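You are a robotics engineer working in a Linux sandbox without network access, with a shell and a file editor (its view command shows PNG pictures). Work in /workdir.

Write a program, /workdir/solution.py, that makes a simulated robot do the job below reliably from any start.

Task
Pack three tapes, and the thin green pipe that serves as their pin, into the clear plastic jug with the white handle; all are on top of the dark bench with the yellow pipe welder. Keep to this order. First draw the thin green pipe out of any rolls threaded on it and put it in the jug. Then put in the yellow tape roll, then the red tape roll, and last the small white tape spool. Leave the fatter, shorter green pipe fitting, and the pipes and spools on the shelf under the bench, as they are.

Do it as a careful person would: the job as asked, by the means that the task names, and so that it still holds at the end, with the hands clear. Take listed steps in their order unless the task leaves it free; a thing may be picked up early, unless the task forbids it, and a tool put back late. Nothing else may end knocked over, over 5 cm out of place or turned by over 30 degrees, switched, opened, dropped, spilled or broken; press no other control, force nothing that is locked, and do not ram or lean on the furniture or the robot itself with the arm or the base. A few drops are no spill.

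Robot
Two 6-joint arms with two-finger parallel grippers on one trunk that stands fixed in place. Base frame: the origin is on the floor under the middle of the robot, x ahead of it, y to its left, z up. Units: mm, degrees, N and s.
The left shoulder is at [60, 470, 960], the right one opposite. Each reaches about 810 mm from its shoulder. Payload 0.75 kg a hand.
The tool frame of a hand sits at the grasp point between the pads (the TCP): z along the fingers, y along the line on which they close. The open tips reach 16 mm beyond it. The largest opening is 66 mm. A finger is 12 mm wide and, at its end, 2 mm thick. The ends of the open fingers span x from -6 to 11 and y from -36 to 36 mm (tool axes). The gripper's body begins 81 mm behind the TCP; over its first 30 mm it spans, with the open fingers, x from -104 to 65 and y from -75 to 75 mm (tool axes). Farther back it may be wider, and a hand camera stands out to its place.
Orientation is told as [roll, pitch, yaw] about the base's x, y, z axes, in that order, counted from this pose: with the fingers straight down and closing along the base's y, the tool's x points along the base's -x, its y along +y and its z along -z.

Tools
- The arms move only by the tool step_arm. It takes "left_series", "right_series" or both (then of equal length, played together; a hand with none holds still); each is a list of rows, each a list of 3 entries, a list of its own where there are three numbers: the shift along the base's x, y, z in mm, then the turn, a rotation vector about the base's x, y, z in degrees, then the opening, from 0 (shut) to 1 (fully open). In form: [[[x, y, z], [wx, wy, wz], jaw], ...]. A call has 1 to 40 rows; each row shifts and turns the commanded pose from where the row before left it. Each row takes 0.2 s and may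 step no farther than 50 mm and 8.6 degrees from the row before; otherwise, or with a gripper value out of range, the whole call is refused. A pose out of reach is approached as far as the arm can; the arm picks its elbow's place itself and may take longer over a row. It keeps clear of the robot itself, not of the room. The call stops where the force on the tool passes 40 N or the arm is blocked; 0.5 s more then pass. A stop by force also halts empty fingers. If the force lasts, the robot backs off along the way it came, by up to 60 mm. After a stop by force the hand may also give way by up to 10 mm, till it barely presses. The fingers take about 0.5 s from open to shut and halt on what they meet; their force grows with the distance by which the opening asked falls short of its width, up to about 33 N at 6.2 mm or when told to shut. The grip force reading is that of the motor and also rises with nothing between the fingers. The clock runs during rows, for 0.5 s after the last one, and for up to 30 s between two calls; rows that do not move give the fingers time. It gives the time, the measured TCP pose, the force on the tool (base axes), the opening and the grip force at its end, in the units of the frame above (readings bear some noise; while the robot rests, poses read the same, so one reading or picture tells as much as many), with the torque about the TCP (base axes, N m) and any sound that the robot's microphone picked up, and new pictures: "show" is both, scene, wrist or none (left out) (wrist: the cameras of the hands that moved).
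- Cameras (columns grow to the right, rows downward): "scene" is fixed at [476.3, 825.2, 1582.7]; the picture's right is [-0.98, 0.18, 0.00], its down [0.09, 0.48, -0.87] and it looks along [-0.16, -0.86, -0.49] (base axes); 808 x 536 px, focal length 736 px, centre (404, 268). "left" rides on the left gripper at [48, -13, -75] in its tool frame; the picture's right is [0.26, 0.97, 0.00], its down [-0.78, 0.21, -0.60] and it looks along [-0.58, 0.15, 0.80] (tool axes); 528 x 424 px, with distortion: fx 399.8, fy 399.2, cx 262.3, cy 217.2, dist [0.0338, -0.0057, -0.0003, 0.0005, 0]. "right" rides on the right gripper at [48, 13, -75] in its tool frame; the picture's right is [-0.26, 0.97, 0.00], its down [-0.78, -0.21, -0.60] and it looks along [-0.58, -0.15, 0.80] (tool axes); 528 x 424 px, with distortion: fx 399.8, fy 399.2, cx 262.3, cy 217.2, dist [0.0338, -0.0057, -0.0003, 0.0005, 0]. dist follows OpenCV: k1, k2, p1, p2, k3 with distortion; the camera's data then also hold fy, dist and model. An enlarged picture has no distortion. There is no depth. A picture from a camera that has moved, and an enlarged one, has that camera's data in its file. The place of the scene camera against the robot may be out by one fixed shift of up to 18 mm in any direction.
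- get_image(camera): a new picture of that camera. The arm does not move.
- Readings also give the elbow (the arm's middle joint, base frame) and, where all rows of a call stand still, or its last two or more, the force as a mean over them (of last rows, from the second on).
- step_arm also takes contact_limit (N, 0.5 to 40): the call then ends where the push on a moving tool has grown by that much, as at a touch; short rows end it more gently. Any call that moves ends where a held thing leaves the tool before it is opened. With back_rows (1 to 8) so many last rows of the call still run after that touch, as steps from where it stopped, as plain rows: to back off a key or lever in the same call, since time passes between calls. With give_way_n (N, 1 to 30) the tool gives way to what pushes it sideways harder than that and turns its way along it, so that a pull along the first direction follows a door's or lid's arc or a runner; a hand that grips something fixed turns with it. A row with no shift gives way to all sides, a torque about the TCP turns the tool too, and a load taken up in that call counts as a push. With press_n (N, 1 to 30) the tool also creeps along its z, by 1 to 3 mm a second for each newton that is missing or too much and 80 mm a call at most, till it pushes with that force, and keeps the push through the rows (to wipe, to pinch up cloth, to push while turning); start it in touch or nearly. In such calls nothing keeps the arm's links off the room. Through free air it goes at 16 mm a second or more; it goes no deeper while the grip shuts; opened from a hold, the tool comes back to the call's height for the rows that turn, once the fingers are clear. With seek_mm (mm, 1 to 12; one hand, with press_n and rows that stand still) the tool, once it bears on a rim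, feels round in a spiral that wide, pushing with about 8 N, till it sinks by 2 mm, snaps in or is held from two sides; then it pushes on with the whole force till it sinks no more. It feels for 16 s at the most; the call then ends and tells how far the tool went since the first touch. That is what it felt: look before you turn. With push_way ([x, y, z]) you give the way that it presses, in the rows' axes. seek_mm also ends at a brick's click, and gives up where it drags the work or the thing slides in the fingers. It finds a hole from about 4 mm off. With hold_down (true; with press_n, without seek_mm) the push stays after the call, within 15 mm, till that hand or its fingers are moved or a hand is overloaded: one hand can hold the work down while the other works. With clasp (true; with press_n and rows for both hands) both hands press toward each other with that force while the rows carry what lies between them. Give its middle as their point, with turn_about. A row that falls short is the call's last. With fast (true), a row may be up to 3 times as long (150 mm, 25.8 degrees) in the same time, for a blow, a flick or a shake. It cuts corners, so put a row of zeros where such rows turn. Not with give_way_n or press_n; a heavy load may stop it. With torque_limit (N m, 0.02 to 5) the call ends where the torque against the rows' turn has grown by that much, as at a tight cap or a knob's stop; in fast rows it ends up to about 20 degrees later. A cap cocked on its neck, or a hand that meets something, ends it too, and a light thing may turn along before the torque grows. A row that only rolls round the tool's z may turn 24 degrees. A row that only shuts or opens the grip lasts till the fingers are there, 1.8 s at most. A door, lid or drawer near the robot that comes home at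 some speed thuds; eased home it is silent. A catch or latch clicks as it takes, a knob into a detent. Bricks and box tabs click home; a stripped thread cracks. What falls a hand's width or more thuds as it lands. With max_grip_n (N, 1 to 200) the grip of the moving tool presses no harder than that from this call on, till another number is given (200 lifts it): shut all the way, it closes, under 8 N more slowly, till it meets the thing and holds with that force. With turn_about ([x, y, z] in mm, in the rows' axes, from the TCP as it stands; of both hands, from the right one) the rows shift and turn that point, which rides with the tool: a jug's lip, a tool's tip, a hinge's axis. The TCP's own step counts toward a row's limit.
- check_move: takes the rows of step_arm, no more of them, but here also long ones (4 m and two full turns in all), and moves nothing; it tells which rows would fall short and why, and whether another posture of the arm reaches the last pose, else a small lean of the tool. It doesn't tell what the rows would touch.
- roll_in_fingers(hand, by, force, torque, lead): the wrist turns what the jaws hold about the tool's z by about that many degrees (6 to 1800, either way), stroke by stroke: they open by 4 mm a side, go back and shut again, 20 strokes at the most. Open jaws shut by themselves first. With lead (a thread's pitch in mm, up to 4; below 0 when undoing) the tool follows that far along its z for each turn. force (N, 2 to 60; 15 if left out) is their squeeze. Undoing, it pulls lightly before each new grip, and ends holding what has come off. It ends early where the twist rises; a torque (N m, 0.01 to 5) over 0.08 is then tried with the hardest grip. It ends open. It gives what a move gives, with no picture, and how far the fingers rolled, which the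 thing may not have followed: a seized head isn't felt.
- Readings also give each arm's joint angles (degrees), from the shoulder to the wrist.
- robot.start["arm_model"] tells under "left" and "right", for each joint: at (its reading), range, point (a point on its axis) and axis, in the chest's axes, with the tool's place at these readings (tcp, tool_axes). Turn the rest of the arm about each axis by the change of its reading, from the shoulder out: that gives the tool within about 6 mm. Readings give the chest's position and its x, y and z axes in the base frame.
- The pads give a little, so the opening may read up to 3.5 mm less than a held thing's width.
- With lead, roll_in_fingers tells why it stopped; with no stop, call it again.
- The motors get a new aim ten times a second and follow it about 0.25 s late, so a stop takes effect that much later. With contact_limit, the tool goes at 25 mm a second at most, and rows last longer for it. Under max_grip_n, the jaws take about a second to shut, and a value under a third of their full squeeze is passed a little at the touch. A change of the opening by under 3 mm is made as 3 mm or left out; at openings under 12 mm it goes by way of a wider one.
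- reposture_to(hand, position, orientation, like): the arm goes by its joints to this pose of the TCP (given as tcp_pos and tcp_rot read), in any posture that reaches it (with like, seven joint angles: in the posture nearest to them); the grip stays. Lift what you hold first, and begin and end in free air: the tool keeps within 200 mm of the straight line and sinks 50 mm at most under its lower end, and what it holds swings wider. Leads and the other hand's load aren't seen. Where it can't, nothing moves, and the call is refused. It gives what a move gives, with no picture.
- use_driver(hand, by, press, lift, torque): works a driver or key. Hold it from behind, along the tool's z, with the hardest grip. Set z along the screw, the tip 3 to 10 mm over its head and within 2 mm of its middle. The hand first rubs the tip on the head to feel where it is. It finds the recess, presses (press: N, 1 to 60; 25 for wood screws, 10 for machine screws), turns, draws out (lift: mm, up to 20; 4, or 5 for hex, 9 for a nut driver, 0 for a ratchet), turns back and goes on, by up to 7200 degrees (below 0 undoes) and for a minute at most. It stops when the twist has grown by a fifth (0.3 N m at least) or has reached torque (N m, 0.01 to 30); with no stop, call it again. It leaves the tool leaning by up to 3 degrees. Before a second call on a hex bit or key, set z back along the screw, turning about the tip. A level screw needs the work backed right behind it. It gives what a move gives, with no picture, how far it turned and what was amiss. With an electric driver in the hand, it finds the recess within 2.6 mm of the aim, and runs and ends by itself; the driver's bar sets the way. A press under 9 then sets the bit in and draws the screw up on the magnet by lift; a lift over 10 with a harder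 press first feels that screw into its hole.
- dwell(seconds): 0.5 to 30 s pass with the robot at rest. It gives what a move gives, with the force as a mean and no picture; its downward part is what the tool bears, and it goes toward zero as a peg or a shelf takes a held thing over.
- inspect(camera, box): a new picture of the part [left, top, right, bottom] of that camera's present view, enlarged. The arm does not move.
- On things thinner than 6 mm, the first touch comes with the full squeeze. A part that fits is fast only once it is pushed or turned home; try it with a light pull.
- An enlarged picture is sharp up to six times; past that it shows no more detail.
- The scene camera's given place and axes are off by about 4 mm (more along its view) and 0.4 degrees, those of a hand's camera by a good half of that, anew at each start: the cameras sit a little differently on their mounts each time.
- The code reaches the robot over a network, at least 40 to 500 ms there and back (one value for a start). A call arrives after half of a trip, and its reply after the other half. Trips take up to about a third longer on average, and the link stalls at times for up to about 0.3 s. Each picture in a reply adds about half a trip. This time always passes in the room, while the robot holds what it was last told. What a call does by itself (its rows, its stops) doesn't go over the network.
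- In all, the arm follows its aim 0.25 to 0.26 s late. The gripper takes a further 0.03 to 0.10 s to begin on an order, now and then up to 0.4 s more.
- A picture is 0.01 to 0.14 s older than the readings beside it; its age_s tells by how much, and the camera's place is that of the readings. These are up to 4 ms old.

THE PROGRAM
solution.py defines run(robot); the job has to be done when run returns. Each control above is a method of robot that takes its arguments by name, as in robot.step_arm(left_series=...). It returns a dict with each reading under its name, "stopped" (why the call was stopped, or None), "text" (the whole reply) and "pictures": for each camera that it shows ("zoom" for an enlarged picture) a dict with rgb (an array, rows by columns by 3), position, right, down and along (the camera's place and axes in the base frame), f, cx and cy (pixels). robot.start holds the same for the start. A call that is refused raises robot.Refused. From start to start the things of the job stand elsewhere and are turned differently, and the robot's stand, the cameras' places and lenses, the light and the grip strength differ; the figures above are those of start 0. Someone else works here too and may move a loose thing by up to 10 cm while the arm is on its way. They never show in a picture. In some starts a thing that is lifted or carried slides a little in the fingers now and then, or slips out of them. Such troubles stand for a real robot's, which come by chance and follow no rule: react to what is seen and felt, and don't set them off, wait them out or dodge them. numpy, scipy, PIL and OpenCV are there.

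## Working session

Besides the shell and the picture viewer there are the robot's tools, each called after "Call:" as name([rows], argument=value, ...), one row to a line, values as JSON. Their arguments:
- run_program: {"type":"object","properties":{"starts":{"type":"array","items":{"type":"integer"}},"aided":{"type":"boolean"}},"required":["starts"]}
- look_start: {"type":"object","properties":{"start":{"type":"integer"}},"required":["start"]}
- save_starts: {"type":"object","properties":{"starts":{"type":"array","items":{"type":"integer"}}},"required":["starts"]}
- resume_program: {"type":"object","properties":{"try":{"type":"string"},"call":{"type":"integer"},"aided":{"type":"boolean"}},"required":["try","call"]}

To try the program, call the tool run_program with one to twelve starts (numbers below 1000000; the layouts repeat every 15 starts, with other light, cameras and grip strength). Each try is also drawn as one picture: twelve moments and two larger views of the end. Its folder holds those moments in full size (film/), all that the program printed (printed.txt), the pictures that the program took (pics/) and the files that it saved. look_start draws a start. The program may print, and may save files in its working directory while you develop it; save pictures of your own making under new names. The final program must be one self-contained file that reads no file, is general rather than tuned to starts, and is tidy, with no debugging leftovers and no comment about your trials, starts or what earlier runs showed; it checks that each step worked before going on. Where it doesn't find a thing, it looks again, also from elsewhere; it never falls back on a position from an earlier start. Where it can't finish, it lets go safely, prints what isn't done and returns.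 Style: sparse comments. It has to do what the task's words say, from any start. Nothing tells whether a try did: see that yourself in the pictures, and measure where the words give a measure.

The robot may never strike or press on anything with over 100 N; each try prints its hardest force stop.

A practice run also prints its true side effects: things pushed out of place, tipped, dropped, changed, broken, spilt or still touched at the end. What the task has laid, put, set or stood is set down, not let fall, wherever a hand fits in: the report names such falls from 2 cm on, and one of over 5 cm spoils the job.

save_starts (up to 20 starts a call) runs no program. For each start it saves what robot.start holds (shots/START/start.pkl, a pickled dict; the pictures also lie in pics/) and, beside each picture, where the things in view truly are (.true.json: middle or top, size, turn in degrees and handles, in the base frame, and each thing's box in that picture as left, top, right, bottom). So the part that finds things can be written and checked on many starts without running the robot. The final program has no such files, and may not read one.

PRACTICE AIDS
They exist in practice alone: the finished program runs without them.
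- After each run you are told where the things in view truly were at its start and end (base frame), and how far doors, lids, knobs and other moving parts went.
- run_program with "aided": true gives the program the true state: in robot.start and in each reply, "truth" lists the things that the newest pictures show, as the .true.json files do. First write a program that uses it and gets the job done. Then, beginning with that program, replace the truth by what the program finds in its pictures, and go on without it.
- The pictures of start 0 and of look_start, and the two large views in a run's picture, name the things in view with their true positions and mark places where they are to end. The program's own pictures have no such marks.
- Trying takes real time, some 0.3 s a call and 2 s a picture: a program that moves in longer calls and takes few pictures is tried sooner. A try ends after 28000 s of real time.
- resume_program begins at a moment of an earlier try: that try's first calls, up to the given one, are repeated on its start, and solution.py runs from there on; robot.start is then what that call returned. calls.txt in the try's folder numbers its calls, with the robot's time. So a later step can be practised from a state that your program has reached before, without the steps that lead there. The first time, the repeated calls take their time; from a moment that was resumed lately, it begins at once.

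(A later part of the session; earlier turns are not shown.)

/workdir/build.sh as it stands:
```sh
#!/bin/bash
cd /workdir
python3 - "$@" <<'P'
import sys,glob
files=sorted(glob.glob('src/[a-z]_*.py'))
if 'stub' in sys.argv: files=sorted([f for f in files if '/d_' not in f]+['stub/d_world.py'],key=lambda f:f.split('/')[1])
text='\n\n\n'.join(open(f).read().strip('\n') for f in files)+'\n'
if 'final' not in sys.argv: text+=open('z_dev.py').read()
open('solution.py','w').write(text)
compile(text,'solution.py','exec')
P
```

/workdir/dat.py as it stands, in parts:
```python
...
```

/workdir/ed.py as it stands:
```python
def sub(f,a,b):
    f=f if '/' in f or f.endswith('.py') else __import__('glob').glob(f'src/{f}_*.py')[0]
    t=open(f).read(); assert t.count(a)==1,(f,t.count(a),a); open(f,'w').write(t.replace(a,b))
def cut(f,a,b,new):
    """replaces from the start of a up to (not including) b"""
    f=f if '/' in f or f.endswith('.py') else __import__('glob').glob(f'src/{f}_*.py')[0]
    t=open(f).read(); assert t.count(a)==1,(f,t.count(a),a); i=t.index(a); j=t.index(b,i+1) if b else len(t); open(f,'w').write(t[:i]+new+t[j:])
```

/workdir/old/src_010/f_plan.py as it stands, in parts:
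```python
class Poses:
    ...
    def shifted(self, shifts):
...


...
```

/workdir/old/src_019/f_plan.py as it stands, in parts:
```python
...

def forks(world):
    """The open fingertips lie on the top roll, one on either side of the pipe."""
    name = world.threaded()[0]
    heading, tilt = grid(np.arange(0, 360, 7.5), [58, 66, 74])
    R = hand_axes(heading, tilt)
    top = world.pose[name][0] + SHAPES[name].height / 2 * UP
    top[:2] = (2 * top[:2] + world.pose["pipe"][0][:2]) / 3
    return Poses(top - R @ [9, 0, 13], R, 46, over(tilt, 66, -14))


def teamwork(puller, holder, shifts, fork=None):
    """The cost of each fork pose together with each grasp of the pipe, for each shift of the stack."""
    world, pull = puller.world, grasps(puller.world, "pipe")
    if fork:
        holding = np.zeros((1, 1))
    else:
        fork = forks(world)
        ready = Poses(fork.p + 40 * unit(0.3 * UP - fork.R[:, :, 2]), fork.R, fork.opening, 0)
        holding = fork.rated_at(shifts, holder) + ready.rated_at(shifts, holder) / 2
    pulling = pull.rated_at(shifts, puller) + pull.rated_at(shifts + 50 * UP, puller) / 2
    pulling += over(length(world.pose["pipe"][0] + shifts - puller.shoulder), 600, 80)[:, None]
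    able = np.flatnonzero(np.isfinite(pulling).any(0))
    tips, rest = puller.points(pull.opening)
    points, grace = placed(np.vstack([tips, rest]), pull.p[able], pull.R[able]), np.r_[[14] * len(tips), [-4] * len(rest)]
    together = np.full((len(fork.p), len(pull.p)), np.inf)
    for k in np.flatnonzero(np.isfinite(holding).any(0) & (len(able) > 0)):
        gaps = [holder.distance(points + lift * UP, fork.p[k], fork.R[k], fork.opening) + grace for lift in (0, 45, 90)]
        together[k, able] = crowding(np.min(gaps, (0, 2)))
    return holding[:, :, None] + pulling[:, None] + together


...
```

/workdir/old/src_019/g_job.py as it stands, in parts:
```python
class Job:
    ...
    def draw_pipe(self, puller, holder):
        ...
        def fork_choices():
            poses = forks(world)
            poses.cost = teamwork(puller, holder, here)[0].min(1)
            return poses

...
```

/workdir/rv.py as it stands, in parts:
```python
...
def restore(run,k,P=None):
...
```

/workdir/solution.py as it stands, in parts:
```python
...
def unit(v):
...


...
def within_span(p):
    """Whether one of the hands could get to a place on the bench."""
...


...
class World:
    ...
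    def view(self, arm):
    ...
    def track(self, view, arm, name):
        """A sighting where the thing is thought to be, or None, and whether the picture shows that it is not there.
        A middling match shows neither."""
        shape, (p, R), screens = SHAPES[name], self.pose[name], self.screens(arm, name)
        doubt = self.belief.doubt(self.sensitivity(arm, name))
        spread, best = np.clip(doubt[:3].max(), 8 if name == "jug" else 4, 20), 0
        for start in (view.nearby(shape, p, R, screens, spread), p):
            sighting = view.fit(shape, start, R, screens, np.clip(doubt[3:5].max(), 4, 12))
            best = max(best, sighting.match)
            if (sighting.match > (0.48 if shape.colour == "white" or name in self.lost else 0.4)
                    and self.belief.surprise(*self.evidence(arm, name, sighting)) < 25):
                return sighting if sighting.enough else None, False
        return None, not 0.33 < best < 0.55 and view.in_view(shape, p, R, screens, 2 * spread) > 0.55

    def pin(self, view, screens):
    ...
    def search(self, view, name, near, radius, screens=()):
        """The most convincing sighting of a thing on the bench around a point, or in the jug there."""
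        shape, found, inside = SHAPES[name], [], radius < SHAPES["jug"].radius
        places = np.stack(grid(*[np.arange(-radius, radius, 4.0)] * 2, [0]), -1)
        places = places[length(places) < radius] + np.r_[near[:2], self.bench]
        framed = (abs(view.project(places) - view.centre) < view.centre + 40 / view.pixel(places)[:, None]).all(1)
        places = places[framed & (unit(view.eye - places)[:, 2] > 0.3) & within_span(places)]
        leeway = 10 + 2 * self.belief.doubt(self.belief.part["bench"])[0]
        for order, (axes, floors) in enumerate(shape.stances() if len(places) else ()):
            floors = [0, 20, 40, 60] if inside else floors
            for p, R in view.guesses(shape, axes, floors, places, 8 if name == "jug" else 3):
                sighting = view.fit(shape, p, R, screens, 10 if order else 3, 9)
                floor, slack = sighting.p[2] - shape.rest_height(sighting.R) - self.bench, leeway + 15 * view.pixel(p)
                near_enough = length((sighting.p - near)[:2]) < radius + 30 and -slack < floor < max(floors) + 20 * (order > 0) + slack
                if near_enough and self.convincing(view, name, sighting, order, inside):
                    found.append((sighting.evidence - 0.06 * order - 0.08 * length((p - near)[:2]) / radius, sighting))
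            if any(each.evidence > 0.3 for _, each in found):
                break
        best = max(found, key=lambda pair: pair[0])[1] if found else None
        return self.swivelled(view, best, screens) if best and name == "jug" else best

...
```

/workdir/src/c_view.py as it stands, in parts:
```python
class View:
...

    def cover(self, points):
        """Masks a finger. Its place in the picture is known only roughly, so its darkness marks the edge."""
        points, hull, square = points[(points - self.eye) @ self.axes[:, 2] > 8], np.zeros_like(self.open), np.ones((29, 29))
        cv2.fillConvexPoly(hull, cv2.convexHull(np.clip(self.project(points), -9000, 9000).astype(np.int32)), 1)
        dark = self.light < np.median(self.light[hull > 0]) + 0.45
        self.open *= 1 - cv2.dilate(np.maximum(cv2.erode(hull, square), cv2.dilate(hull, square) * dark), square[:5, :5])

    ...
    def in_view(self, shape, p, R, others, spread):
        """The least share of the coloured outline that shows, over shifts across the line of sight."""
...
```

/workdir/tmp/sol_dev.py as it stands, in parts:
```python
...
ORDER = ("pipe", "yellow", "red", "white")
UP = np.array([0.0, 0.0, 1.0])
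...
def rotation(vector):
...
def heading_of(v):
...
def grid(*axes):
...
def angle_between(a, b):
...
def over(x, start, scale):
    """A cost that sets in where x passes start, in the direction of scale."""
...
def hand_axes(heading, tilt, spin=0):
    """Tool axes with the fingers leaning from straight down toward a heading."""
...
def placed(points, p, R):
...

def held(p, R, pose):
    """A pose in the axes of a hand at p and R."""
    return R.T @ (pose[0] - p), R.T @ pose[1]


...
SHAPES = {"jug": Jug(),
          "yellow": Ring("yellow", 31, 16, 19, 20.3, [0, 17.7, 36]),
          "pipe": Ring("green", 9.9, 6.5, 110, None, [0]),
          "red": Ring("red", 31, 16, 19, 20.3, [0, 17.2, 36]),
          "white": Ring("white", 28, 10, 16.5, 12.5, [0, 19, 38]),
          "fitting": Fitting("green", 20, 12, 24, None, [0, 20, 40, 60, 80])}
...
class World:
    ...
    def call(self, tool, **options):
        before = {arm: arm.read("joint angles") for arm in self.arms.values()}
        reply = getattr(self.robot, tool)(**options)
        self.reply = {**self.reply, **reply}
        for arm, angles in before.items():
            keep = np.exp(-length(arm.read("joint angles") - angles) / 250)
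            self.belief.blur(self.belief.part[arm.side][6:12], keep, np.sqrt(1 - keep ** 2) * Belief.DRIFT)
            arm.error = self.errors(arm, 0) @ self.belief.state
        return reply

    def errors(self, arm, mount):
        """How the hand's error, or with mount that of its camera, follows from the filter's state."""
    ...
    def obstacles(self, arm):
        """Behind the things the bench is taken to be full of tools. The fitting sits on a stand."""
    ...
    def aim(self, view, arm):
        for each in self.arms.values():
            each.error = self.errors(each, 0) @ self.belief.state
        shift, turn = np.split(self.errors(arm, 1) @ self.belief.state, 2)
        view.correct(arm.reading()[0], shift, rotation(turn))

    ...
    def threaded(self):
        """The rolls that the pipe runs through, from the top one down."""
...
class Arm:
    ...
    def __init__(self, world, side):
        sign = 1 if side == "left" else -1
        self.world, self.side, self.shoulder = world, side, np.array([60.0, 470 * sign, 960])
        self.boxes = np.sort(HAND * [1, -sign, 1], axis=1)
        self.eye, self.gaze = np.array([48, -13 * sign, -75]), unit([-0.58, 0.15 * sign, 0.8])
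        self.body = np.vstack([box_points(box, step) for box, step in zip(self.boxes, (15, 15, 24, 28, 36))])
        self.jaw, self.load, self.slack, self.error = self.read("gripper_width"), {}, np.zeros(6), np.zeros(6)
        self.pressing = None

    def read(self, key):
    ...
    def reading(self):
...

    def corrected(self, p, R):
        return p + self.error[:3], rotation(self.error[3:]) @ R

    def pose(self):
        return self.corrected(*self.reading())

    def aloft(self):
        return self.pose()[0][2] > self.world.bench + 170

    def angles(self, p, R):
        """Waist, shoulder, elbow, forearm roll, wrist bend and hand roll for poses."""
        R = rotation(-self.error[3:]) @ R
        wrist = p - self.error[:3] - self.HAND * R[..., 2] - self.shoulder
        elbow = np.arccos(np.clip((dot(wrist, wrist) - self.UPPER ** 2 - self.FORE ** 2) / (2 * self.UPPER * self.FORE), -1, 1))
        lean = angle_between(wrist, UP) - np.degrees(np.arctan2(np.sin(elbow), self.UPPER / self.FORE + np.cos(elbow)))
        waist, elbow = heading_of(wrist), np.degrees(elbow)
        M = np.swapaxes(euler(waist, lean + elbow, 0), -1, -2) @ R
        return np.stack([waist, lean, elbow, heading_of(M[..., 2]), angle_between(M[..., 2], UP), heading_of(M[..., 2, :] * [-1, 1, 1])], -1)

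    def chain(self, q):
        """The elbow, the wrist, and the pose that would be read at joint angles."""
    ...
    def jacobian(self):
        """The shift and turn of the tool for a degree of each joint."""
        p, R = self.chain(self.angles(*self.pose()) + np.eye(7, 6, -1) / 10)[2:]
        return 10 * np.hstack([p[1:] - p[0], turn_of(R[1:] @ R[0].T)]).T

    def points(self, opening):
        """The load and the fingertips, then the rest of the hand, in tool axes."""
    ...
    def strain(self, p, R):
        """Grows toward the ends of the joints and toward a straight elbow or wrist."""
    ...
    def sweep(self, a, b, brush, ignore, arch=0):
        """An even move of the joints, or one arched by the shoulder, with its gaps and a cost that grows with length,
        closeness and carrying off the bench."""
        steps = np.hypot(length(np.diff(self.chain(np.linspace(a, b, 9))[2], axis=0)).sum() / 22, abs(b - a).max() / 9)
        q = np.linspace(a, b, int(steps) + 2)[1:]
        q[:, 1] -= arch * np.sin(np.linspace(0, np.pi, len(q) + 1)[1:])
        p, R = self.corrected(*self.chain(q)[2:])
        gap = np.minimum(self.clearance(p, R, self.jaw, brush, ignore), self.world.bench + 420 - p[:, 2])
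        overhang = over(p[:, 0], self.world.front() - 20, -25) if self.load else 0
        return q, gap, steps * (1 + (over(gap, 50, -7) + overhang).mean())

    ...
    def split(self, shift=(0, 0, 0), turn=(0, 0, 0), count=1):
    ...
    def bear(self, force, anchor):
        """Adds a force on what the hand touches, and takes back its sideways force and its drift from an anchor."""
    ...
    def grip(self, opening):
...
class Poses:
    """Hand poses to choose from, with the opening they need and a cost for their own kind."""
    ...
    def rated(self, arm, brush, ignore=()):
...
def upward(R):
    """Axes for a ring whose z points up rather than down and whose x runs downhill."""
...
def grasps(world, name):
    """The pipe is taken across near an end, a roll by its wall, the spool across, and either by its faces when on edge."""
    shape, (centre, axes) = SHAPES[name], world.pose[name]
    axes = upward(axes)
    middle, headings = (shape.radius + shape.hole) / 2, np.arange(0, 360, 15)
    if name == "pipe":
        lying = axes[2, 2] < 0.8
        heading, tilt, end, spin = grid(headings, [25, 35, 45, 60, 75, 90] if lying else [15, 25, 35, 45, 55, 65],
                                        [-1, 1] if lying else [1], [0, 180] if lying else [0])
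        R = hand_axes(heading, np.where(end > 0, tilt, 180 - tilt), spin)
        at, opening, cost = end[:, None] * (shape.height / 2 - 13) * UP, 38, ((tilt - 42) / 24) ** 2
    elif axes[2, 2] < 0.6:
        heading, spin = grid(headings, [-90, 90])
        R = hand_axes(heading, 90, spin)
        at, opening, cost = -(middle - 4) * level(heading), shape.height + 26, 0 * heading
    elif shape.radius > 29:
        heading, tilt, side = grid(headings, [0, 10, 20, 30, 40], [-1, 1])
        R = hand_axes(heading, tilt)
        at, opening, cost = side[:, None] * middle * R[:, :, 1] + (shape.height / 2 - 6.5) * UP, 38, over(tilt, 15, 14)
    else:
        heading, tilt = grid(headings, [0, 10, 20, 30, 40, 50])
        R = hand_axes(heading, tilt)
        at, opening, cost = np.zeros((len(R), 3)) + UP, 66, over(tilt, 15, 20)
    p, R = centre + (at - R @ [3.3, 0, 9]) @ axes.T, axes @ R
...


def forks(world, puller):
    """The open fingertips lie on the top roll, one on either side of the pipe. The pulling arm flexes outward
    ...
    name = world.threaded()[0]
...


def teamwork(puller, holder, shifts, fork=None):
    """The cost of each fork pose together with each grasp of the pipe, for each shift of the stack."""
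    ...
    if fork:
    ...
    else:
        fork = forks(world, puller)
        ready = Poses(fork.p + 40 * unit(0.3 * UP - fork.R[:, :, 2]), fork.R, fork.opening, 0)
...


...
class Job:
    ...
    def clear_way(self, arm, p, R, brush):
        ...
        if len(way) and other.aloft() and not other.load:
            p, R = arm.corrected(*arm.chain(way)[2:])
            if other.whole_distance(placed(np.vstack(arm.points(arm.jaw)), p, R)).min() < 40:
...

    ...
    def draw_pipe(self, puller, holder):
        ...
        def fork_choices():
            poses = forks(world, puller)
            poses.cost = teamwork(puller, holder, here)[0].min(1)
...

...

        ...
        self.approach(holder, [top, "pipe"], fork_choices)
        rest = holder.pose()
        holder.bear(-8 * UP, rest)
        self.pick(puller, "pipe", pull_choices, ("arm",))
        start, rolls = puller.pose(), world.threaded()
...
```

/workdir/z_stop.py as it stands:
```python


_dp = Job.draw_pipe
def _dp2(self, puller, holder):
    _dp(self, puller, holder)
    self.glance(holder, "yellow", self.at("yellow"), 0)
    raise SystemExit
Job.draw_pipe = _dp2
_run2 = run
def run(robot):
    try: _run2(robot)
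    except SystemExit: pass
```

```bash
cd /workdir; sed -n 1,40p rv.py; cat > tmp/gr.py <<'E'
import sys; sys.path.insert(0,'/workdir')
from rv import *
run='runs/'+sys.argv[1]; k=int(sys.argv[2]); name=sys.argv[3]
w,cam,wanted,T=restore(run,k); w.home={n:w.pose[n][0] for n in w.pose}
print({n:(w.pose[n][0].round(),upward(w.pose[n][1])[:,2].round(2)) for n in w.pose},w.bench,w.lost,w.back)
for arm in w.arms.values():
    P=grasps(w,name); st=arm.strain(P.p,P.R); c=P.rated(arm,("bench",)+ORDER,("arm",))
    print(arm.side,len(c),'finite own',np.isfinite(P.cost).sum(),'strain',np.isfinite(st+P.cost).sum(),'all',np.isfinite(c).sum())
    for i in np.argsort(P.cost+st)[:14]:
        tips,rest=arm.points(P.opening); pts=placed(rest,P.p[i],P.R[i])
        print(P.p[i].round(),round(float(heading_of(P.R[i][:,2]))),round(float(angle_between(P.R[i][:,2],-UP))),'own %.1f strain %.1f all %.1f'%(P.cost[i],st[i],c[i]),{n:round(float(d(pts).min())) for n,d in w.obstacles(arm)})
E
python3 tmp/gr.py 023_start110 354 yellow
```

```text
# re-runs recorded looks from their state and draws the fits: rv.py run call call ...
from rp import *
import pickle
from dat import sheet
def restore(run,k,P=None):
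    P=P or pictures(run); _,cam,pic,rep,loads,pose=[x for x in P if x[0]==k][0]
    f=Fake(rep); f.rep,f.pic=rep,pic; w=World(f); wanted={}
    if os.path.exists(run+'/looks.pkl'):
        L=pickle.load(open(run+'/looks.pkl','rb'))
        if k in L:
            w.belief.state,w.belief.spread,pose,w.lost,w.resting,w.packed,w.back,wanted,arms=L[k]; w.pose.update(pose)
            for s,a in w.arms.items(): a.load,a.jaw,a.error=arms[s]
    return w,cam,wanted,rec.truth(rep)
def draw(im,v,shape,p,R,col):
    q,_,span,_=v.outline(shape,p[None],R[None],4)
    for u in v.project(q[0][span[0]>0]).round().astype(int): cv2.circle(im,tuple(map(int,np.clip(u,-5,2000))),0,col)
def show(w,cam,wanted,T,quiet=False):
    fits=[]; fit=View.fit
    def g(v,shape,p,R,*a):
        s=fit(v,shape,p,R,*a); n=[k for k in SHAPES if SHAPES[k] is shape][0]; fits.append((n,s,v.eye,v.axes)); w.v=v; return s
    v0=w.view(w.arms[cam]); pred={n:w.pose[n] for n in w.pose if n in w.loose()}; eye0=v0.eye,v0.axes
    View.fit=g; seen=w.look(w.arms[cam],**wanted); View.fit=fit
    v=w.v if fits else w.view(w.arms[cam]); im=(255*(v.rgb/255)**.7*(.6+.4*v.open[...,None])).astype('u1')
    for n in pred if os.environ.get('PRED') else (): draw(im,v0,SHAPES[n],*pred[n],(0,255,0))
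    for n in seen: draw(im,v,SHAPES[n],*(carried(*w.arms[cam].pose(),w.arms[cam].load[n]) if n in w.arms[cam].load else w.pose[n]),(0,255,255))
    for n,s,eye,axes in fits:
        if s.shown>.1:
            if n not in seen and s.match>.3 and not os.environ.get('PRED'): v.eye,v.axes=eye,axes; draw(im,v,SHAPES[n],s.p,s.R,(255,0,255))
            if not quiet: print('  ',n,s.p,'tilt %.0f match %.2f shown %.2f'%(angle_between(s.R[:,2],UP),s.match,s.shown))
    print('seen',seen,'lost',w.lost); return im
if __name__=='__main__':
    ims=[]
    for a in sys.argv[1:]:
        if not a.isdigit(): run='runs/'+a; P=pictures(run); continue
        w,cam,wanted,T=restore(run,int(a),P); print(a,cam,wanted)
        if os.environ.get('WANT'): wanted={n:(T[n][0],200) for n in os.environ['WANT'].split()}
        ims.append(show(w,cam,wanted,T,os.environ.get('Q')))
    sheet(ims,min(len(ims),2 if len(ims)==4 else 3))
{'yellow': (array([ 416., -182.,  884.]), array([-0.6, -0.4,  0.7])), 'red': (array([ 454., -153.,  882.]), array([0., 0., 1.])), 'white': (array([ 454., -155.,  865.]), array([-0., -0.,  1.])), 'pipe': (array([459.,  17., 900.]), array([-0.3,  0.9,  0. ])), 'jug': (array([462.,  13., 932.]), array([0., 0., 1.])), 'fitting': (array([ 536., -302.,  929.]), array([-0.1,  0.1,  1. ]))} 857.0156579292241 {'pipe'} 582.4814389847445
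left 240 finite own 192 strain 0 all 0
[ 393. -170.  890.] 37 47 own 0.0 strain inf all inf {'bench': 10, 'tools': 172, 'arm': 31, 'jug': 127, 'yellow': 36, 'red': 52, 'white': 66, 'fitting': 113}
[ 421. -207.  890.] 37 47 own 0.0 strain inf all inf {'bench': 10, 'tools': 144, 'arm': 29, 'jug': 148, 'yellow': 36, 'red': 52, 'white': 66, 'fitting': 77}
[ 393. -169.  891.] 37 37 own 0.0 strain inf all inf {'bench': 38, 'tools': 165, 'arm': 27, 'jug': 114, 'yellow': 32, 'red': 49, 'white': 65, 'fitting': 108}
[ 422. -207.  891.] 37 37 own 0.0 strain inf all inf {'bench': 38, 'tools': 137, 'arm': 27, 'jug': 140, 'yellow': 32, 'red': 49, 'white': 65, 'fitting': 70}
[ 394. -169.  892.] 37 27 own 0.1 strain inf all inf {'bench': 56, 'tools': 155, 'arm': 42, 'jug': 99, 'yellow': 27, 'red': 45, 'white': 63, 'fitting': 104}
[ 423. -206.  892.] 37 27 own 0.1 strain inf all inf {'bench': 56, 'tools': 126, 'arm': 40, 'jug': 127, 'yellow': 27, 'red': 45, 'white': 63, 'fitting': 64}
[ 395. -168.  894.] 37 17 own 1.1 strain inf all inf {'bench': 62, 'tools': 143, 'arm': 76, 'jug': 84, 'yellow': 21, 'red': 42, 'white': 60, 'fitting': 100}
[ 424. -205.  894.] 37 17 own 1.1 strain inf all inf {'bench': 62, 'tools': 115, 'arm': 72, 'jug': 114, 'yellow': 21, 'red': 42, 'white': 60, 'fitting': 59}
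[ 396. -167.  894.] 37 7 own 3.2 strain inf all inf {'bench': 68, 'tools': 132, 'arm': 78, 'jug': 71, 'yellow': 17, 'red': 38, 'white': 57, 'fitting': 97}
[ 425. -205.  894.] 37 7 own 3.2 strain inf all inf {'bench': 68, 'tools': 103, 'arm': 76, 'jug': 104, 'yellow': 17, 'red': 38, 'white': 57, 'fitting': 54}
[ 391. -173.  885.] 37 47 own 0.0 strain inf all inf {'bench': 5, 'tools': 173, 'arm': 29, 'jug': 134, 'yellow': 35, 'red': 52, 'white': 66, 'fitting': 116}
[ 425. -205.  894.] 37 47 own 0.0 strain inf all inf {'bench': 14, 'tools': 140, 'arm': 28, 'jug': 147, 'yellow': 35, 'red': 52, 'white': 66, 'fitting': 77}
[ 391. -173.  887.] 33 38 own 0.0 strain inf all inf {'bench': 31, 'tools': 165, 'arm': 29, 'jug': 117, 'yellow': 32, 'red': 49, 'white': 65, 'fitting': 115}
[ 425. -204.  896.] 33 38 own 0.0 strain inf all inf {'bench': 40, 'tools': 133, 'arm': 24, 'jug': 130, 'yellow': 32, 'red': 49, 'white': 65, 'fitting': 76}
right 240 finite own 192 strain 0 all 0
[ 393. -170.  890.] 37 47 own 0.0 strain inf all inf {'bench': 10, 'tools': 172, 'arm': 302, 'jug': 127, 'yellow': 36, 'red': 52, 'white': 66, 'fitting': 113}
[ 421. -207.  890.] 37 47 own 0.0 strain inf all inf {'bench': 10, 'tools': 144, 'arm': 336, 'jug': 148, 'yellow': 36, 'red': 52, 'white': 66, 'fitting': 77}
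[ 393. -169.  891.] 37 37 own 0.0 strain inf all inf {'bench': 38, 'tools': 165, 'arm': 289, 'jug': 120, 'yellow': 32, 'red': 49, 'white': 65, 'fitting': 108}
[ 422. -207.  891.] 37 37 own 0.0 strain inf all inf {'bench': 38, 'tools': 137, 'arm': 324, 'jug': 141, 'yellow': 32, 'red': 49, 'white': 65, 'fitting': 70}
[ 394. -169.  892.] 37 27 own 0.1 strain inf all inf {'bench': 56, 'tools': 153, 'arm': 277, 'jug': 112, 'yellow': 27, 'red': 45, 'white': 63, 'fitting': 104}
[ 423. -206.  892.] 37 27 own 0.1 strain inf all inf {'bench': 56, 'tools': 126, 'arm': 314, 'jug': 134, 'yellow': 27, 'red': 45, 'white': 63, 'fitting': 64}
[ 395. -168.  894.] 37 17 own 1.1 strain inf all inf {'bench': 62, 'tools': 139, 'arm': 268, 'jug': 100, 'yellow': 21, 'red': 42, 'white': 60, 'fitting': 100}
[ 424. -205.  894.] 37 17 own 1.1 strain inf all inf {'bench': 62, 'tools': 111, 'arm': 300, 'jug': 121, 'yellow': 21, 'red': 42, 'white': 60, 'fitting': 59}
[ 396. -167.  894.] 37 7 own 3.2 strain inf all inf {'bench': 68, 'tools': 126, 'arm': 243, 'jug': 88, 'yellow': 17, 'red': 38, 'white': 57, 'fitting': 97}
[ 425. -205.  894.] 37 7 own 3.2 strain inf all inf {'bench': 68, 'tools': 98, 'arm': 278, 'jug': 108, 'yellow': 17, 'red': 38, 'white': 57, 'fitting': 54}
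[ 391. -173.  885.] 37 47 own 0.0 strain inf all inf {'bench': 5, 'tools': 173, 'arm': 320, 'jug': 137, 'yellow': 35, 'red': 52, 'white': 66, 'fitting': 116}
[ 425. -205.  894.] 37 47 own 0.0 strain inf all inf {'bench': 14, 'tools': 140, 'arm': 343, 'jug': 149, 'yellow': 35, 'red': 52, 'white': 66, 'fitting': 77}
[ 391. -173.  887.] 33 38 own 0.0 strain inf all inf {'bench': 31, 'tools': 165, 'arm': 304, 'jug': 123, 'yellow': 32, 'red': 49, 'white': 65, 'fitting': 115}
[ 425. -204.  896.] 33 38 own 0.0 strain inf all inf {'bench': 40, 'tools': 133, 'arm': 328, 'jug': 141, 'yellow': 32, 'red': 49, 'white': 65, 'fitting': 76}
```

```bash
cd /workdir; for s in 111 112 117; do echo == $s; grep -B3 "SETBACK in check" runs/023_start$s/log.txt | cut -c1-200; done
```

```text
== 111
check left
    15 get_image {'camera': 'right'} P338,-140,915/0 J335,30,935/0 T340,-140,904/0 T340,-140,885/0 W338,-140,868/0
     saw y349,-153,898/0 p347,-150,908/0 lost j b854 err [ 4.2 -3.   2.4  2.   0.2 -1.2]
SETBACK in check the jug one has been moved
== 112
check right
    73 get_image {'camera': 'right'} P480,-130,917/4 J483,160,935/0 T473,-132,905/2 T478,-133,886/2 W482,-127,868/1
     saw j558,150,934/5* p482,-131,915/1 lost fj b859 err [-0.8 -1.4  0.9 -0.6  1.   0.3]
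SETBACK in check the jug one has been moved
--
check right
    103 get_image {'camera': 'right'} P479,-131,917/4 J483,160,935/0 T473,-134,905/2 T477,-134,886/2 W481,-128,868/1
     saw j560,156,931/0* p482,-131,916/1 lost fj b859 err [-0.6 -1.2  0.9 -0.4  1.1  0.1]
SETBACK in check the jug one has been moved
--
check right
    134 get_image {'camera': 'right'} P478,-131,917/4 J483,160,935/0 T472,-134,905/2 T477,-134,886/2 W480,-129,868/1
     saw j569,158,927/5* p481,-131,916/2 lost fj b859 err [-0.3 -0.7  0.3 -0.4  1.3 -0. ]
SETBACK in check the jug one has been moved
== 117
check left
    11 get_image {'camera': 'right'} P438,-140,915/0 J427,169,935/0 T440,-140,904/0 T440,-140,885/0 W438,-140,868/0
     saw j417,163,932/0 y448,-146,903/0 p448,-145,913/0 r449,-147,884/0 w448,-147,866/0 lost f b858 err [-4.3 -0.9 -0.8 -0.6  0.2  2.3]
SETBACK in check the jug one has been moved
```

```bash
cd /workdir; PRED=1 python3 rv.py 023_start112 73 103 023_start111 15 023_start117 11 2>&1 | grep -v "^   \(yel\|red\|whi\|pipe\|fit\)" | cut -c1-150; grep "saw j" runs/023_start117/log.txt | head -4 | cut -c1-150;  grep "saw.* j[0-9]" runs/023_start111/log.txt | head -4 | cut -c1-150
```

```text
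73 right {'jug': (array([466. , 136.9, 934.6]), 135)}
   jug [477.4 129.4 938.8] tilt 6 match 0.47 shown 0.58
   jug [472.1 148.3 932.9] tilt 1 match 0.32 shown 0.49
   jug [554.8 152.9 934. ] tilt 5 match 0.66 shown 0.88
   jug [584.5 342.6 933.1] tilt 1 match 0.71 shown 0.95
   jug [577.5 283.9 937.4] tilt 1 match 0.64 shown 0.99
   jug [568.1 286.3 937.3] tilt 1 match 0.60 shown 0.98
   jug [609.8 343.6 932.3] tilt 1 match 0.62 shown 1.00
   jug [545.8 128.6 933.1] tilt 2 match 0.42 shown 0.88
   jug [553.4 130.1 931.6] tilt 3 match 0.40 shown 0.86
   jug [584.5 287.7 936.8] tilt 1 match 0.53 shown 0.99
   jug [524.7 178.1 932.7] tilt 5 match 0.46 shown 0.83
   jug [538.2 162.8 933.7] tilt 6 match 0.50 shown 0.89
   jug [544.2 146.3 935.1] tilt 5 match 0.49 shown 0.88
   jug [559.6 135.6 935. ] tilt 6 match 0.52 shown 0.81
   jug [581.1 163.  930.4] tilt 5 match 0.53 shown 0.84
   jug [587.6 151.4 928.8] tilt 6 match 0.44 shown 0.83
seen ['jug', 'pipe'] lost {'fitting', 'jug'}
103 right {'jug': (array([469.1, 138.6, 934.7]), 135)}
   jug [480.7 132.9 934.8] tilt 1 match 0.45 shown 0.60
   jug [472.3 152.9 932.6] tilt 1 match 0.32 shown 0.50
   jug [581.7 286.9 937.8] tilt 1 match 0.64 shown 0.99
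   jug [547.1 126.7 934.5] tilt 1 match 0.39 shown 0.89
   jug [573.  291.5 935.2] tilt 4 match 0.61 shown 0.99
   jug [558.9 157.4 930.9] tilt 1 match 0.63 shown 0.91
   jug [563.4 139.2 931.9] tilt 3 match 0.42 shown 0.86
   jug [589.  343.5 934.1] tilt 1 match 0.68 shown 0.97
   jug [581.6 286.6 938. ] tilt 1 match 0.64 shown 0.99
   jug [576.9 248.3 940.6] tilt 1 match 0.37 shown 0.97
   jug [519.4 159.  930.5] tilt 1 match 0.42 shown 0.81
   jug [535.1 145.  932.8] tilt 1 match 0.42 shown 0.87
   jug [548.8 154.8 930.7] tilt 1 match 0.52 shown 0.89
   jug [562.9 142.6 932.1] tilt 2 match 0.41 shown 0.90
   jug [582.4 158.4 930.1] tilt 1 match 0.49 shown 0.87
   jug [589.2 149.4 931.8] tilt 0 match 0.39 shown 0.85
seen ['jug', 'pipe'] lost {'fitting', 'jug'}
15 right {'jug': (array([359.7,   9.4, 930.6]), 135)}
   jug [354.   14.8 917.5] tilt 3 match 0.23 shown 1.00
   jug [358.4   6.7 934.2] tilt 0 match 0.18 shown 1.00
   jug [451.8  89.2 926.1] tilt 3 match 0.27 shown 1.00
   jug [394.7 -92.3 920.9] tilt 1 match 0.23 shown 0.93
   jug [358.7  -4.4 933.4] tilt 1 match 0.43 shown 1.00
   jug [295.8  83.1 914.7] tilt 3 match 0.24 shown 0.94
   jug [434.   89.8 933.1] tilt 3 match 0.28 shown 1.00
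   jug [ 322.4 -116.   934.1] tilt 4 match 0.25 shown 0.81
   jug [371.4 -93.1 934.3] tilt 2 match 0.26 shown 0.94
   jug [395.2 -91.  949.6] tilt 4 match 0.24 shown 0.95
seen ['yellow', 'pipe'] lost {'jug'}
11 right {'jug': (array([399.8, 170.5, 930.1]), 135)}
   jug [434.2 163.5 935.3] tilt 2 match 0.70 shown 0.56
seen ['jug', 'yellow', 'pipe', 'red', 'white'] lost {'fitting'}
     saw j399,170,930/0 lost f b855 err [-5.7 -2.2 -1.7 -0.5  2.1 -0.1]
     saw j417,163,932/0 y448,-146,903/0 p448,-145,913/0 r449,-147,884/0 w448,-147,866/0 lost f b858 err [-4.3 -0.9 -0.8 -0.6  0.2  2.3]
     saw j414,164,932/0 lost f b858 err [ 1.8 -4.6 -0.8 -0.9  1.1  0.1]
     saw j414,165,932/0 y446,-145,903/0 p445,-143,913/0 r447,-145,884/0 w446,-145,866/0 lost f b858 err [-3.  -0.8 -1.5 -0.3  0.6  2.6]
     saw f375,-313,946/2* j347,0,925/4* lost j b844 err [-1.  -4.8  2.9 -1.8  0.1  0.1]
     saw j357,8,931/0 lost  b856 err [ 8.  -5.5  2.2 -1.1 -2.7 -2. ]
     saw y346,-151,899/0 p344,-149,910/0 f388,-308,936/3* j360,11,930/0 lost  b855 err [11.6 -2.7 -2.2  0.1 -2.5 -0.5]
     saw j361,12,928/0 y347,-147,899/0 p346,-146,909/0 r348,-148,880/0 w346,-147,862/0 f391,-307,932/2* lost  b854 err [ 3.  -0.1  2.7  2.9 -0.4 -1.9]
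```

View /workdir/tmp/m.png

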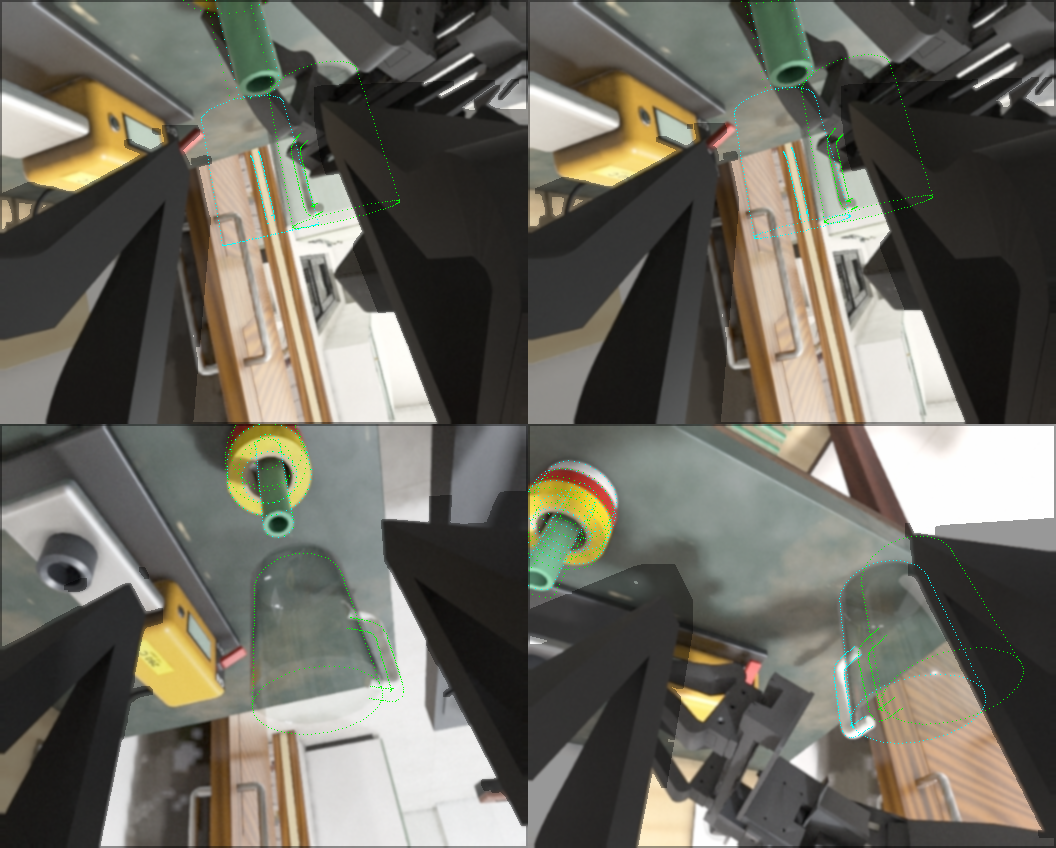

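```bash
cd /workdir; python3 - <<'E'
import sys; sys.path.insert(0,'/workdir')
from ed import *
# fork
cut('f','def forks(','def teamwork','''def forks(world):
    """The open fingertips lie on the top roll, one on either side of the pipe."""
    name = world.threaded()[0]
    heading, tilt = grid(np.arange(0, 360, 7.5), [58, 66, 74])
    R = hand_axes(heading, tilt)
    top = world.pose[name][0] + SHAPES[name].height / 2 * UP
    top[:2] += (world.pose["pipe"][0] - top)[:2] / 3
    return Poses(top - R @ [9, 0, 14.5], R, 46, over(tilt, 66, -14))


''')
sub('f','fork = forks(world, puller)','fork = forks(world)')
sub('g','poses = forks(world, puller)','poses = forks(world)')
sub('g','''        rest = holder.pose()
        holder.bear(-8 * UP, rest)
''','''        holder.grip(37)
        rest = holder.pose()
        holder.bear(-8 * UP, rest)
''')
# leaning rolls
sub('f','''    middle, headings = (shape.radius + shape.hole) / 2, np.arange(0, 360, 15)
''','''    middle, headings = (shape.radius + shape.hole) / 2, np.arange(0, 360, 15)
    least_tilt = 0 if axes[2, 2] > 0.97 else -40
''')
sub('f','grid(headings, [0, 10, 20, 30, 40], [-1, 1])','grid(headings, np.arange(least_tilt, 41, 10), [-1, 1])')
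sub('f','38, over(tilt, 15, 14)','38, over(abs(tilt), 15, 14)')
sub('f','grid(headings, [0, 10, 20, 30, 40, 50])','grid(headings, np.arange(least_tilt, 51, 10))')
sub('f','66, over(tilt, 15, 20)','66, over(abs(tilt), 15, 20)')
# joint offsets
sub('e','''        self.jaw, self.load, self.slack, self.error = self.read("gripper_width"), {}, np.zeros(6), np.zeros(6)
        self.pressing = None
''','''        self.jaw, self.load, self.pressing = self.read("gripper_width"), {}, None
        self.slack, self.error, self.offsets, self.drift = np.zeros((4, 6))
''')
cut('e','    def corrected(','    def aloft','''    def pose(self):
        return shifted(*self.reading(), self.error)

''')
cut('e','    def angles(','        elbow = np.arccos','''    def angles(self, p, R):
        """The joint angles that will be read when the hand truly is at poses."""
        return self.solve(*shifted(p, R, -self.drift)) - self.offsets

    def pose_at(self, q):
        return shifted(*self.chain(q + self.offsets)[2:], self.drift)

    def solve(self, p, R):
        """Waist, shoulder, elbow, forearm roll, wrist bend and hand roll for poses."""
        wrist = p - self.HAND * R[..., 2] - self.shoulder
''')
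sub('e','self.chain(self.angles(*self.pose()) + np.eye(7, 6, -1) / 10)','self.chain(self.solve(*self.reading()) + np.eye(7, 6, -1) / 10)')
sub('e','p, R = self.corrected(*self.chain(q)[2:])','p, R = self.pose_at(q)')
sub('g','p, R = arm.corrected(*arm.chain(way)[2:])','p, R = arm.pose_at(way)')
sub('a','def held(','''def shifted(p, R, error):
    return p + error[:3], rotation(error[3:]) @ R


def held(''')
sub('d','''            arm.error = self.errors(arm, 0) @ self.belief.state
        return reply
''','''        self.calibrate()
        return reply

    def calibrate(self):
        for arm in self.arms.values():
            arm.offsets, arm.drift, _ = np.split(self.belief.part[arm.side] @ self.belief.state, 3)
            arm.error = self.errors(arm, 0) @ self.belief.state
''')
sub('d','''        for each in self.arms.values():
            each.error = self.errors(each, 0) @ self.belief.state
''','''        self.calibrate()
''')
E
grep -n "corrected\|\.error" src/*.py z_dev.py rv.py rp.py
```

```text
src/d_world.py:71:            arm.error = self.errors(arm, 0) @ self.belief.state
src/d_world.py:134:        shift, turn = np.split(self.errors(arm, 1) @ self.belief.state, 2)
src/d_world.py:151:        return self.belief.part[name] - lever @ self.errors(arm, 1)
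src/e_arm.py:19:        self.slack, self.error, self.offsets, self.drift = np.zeros((4, 6))
src/e_arm.py:28:        return shifted(*self.reading(), self.error)
z_dev.py:57:    state = _pk.loads(_pk.dumps((self.belief.state, self.belief.spread, self.pose, self.lost, self.resting, self.packed, self.back, w, {s: (a.load, a.jaw, a.error) for s, a in self.arms.items()})))
z_dev.py:61:    log("     saw", *["%s%d,%d,%d/%d%s" % (n[0], *self.pose[n][0], tilt(self.pose[n][1]), "" if n in self.resting else "*") for n in seen], "lost", "".join(sorted(n[0] for n in self.lost)), "b%.0f" % self.bench, "err", arm.error, *["%s%s/%d" % (n[0], h[0], angle_between(h[1][:, 2] * np.sign(h[1][2, 2]), UP)) for n, h in arm.load.items()])
rv.py:12:            for s,a in w.arms.items(): a.load,a.jaw,a.error=arms[s]
```

```bash
cd /workdir; python3 - <<'E'
import sys; sys.path.insert(0,'/workdir')
from ed import *
sub('d','''        return None, not 0.33 < best < 0.55 and view.in_view(shape, p, R, screens, 2 * spread) > 0.55
''','''        telling = not 0.33 < best < 0.55 and (name != "jug" or view.overlooks(p))
        return None, telling and view.in_view(shape, p, R, screens, 2 * spread) > 0.55
''')
sub('d','''places = places[framed & (unit(view.eye - places)[:, 2] > 0.3) & within_span(places)]''',
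 '''places = places[framed & view.overlooks(places + (name == "jug") * shape.height / 2 * UP) & within_span(places)]''')
sub('c','''    def cover(self''','''    def overlooks(self, points):
        """Whether points are seen against the bench rather than against the room."""
        return unit(self.eye - points)[..., 2] > 0.3

    def cover(self''')
sub('rv.py',"a.load,a.jaw,a.error=arms[s]","a.load,a.jaw,a.error=arms[s]\n            w.calibrate()")
E
grep -n "def ray" -A3 src/c_view.py; grep -n "\.ray(" src/*.py; ./build.sh; python3 tmp/gr.py 023_start110 354 yellow | grep -A4 "^right"; PRED=1 Q=1 python3 rv.py 023_start112 73 103 134 | grep seen; cat z_stop.py >> solution.py
```

```text
36:    def ray(self, uv):
37-        q = (np.asarray(uv, float) - self.centre) / self.f
38-        return np.concatenate([q, np.ones_like(q[..., :1])], -1) @ self.axes.T
39-
right 432 finite own 346 strain 128 all 90
[ 427. -203.  895.] 37 27 own 0.1 strain 0.0 all 0.2 {'bench': 58, 'tools': 119, 'arm': 301, 'jug': 106, 'yellow': 26, 'red': 45, 'white': 63, 'fitting': 63}
[ 429. -198.  900.] 26 28 own 0.1 strain 0.0 all 0.2 {'bench': 54, 'tools': 122, 'arm': 274, 'jug': 80, 'yellow': 26, 'red': 45, 'white': 63, 'fitting': 76}
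[ 399. -165.  895.] 37 27 own 0.1 strain 0.0 all 0.2 {'bench': 58, 'tools': 142, 'arm': 267, 'jug': 73, 'yellow': 26, 'red': 45, 'white': 63, 'fitting': 102}
[ 404. -165.  900.] 48 28 own 0.1 strain 0.0 all 0.2 {'bench': 54, 'tools': 124, 'arm': 274, 'jug': 99, 'yellow': 26, 'red': 45, 'white': 63, 'fitting': 93}
seen ['pipe'] lost {'fitting'}
seen ['pipe'] lost {'fitting'}
seen ['pipe'] lost {'fitting'}
```

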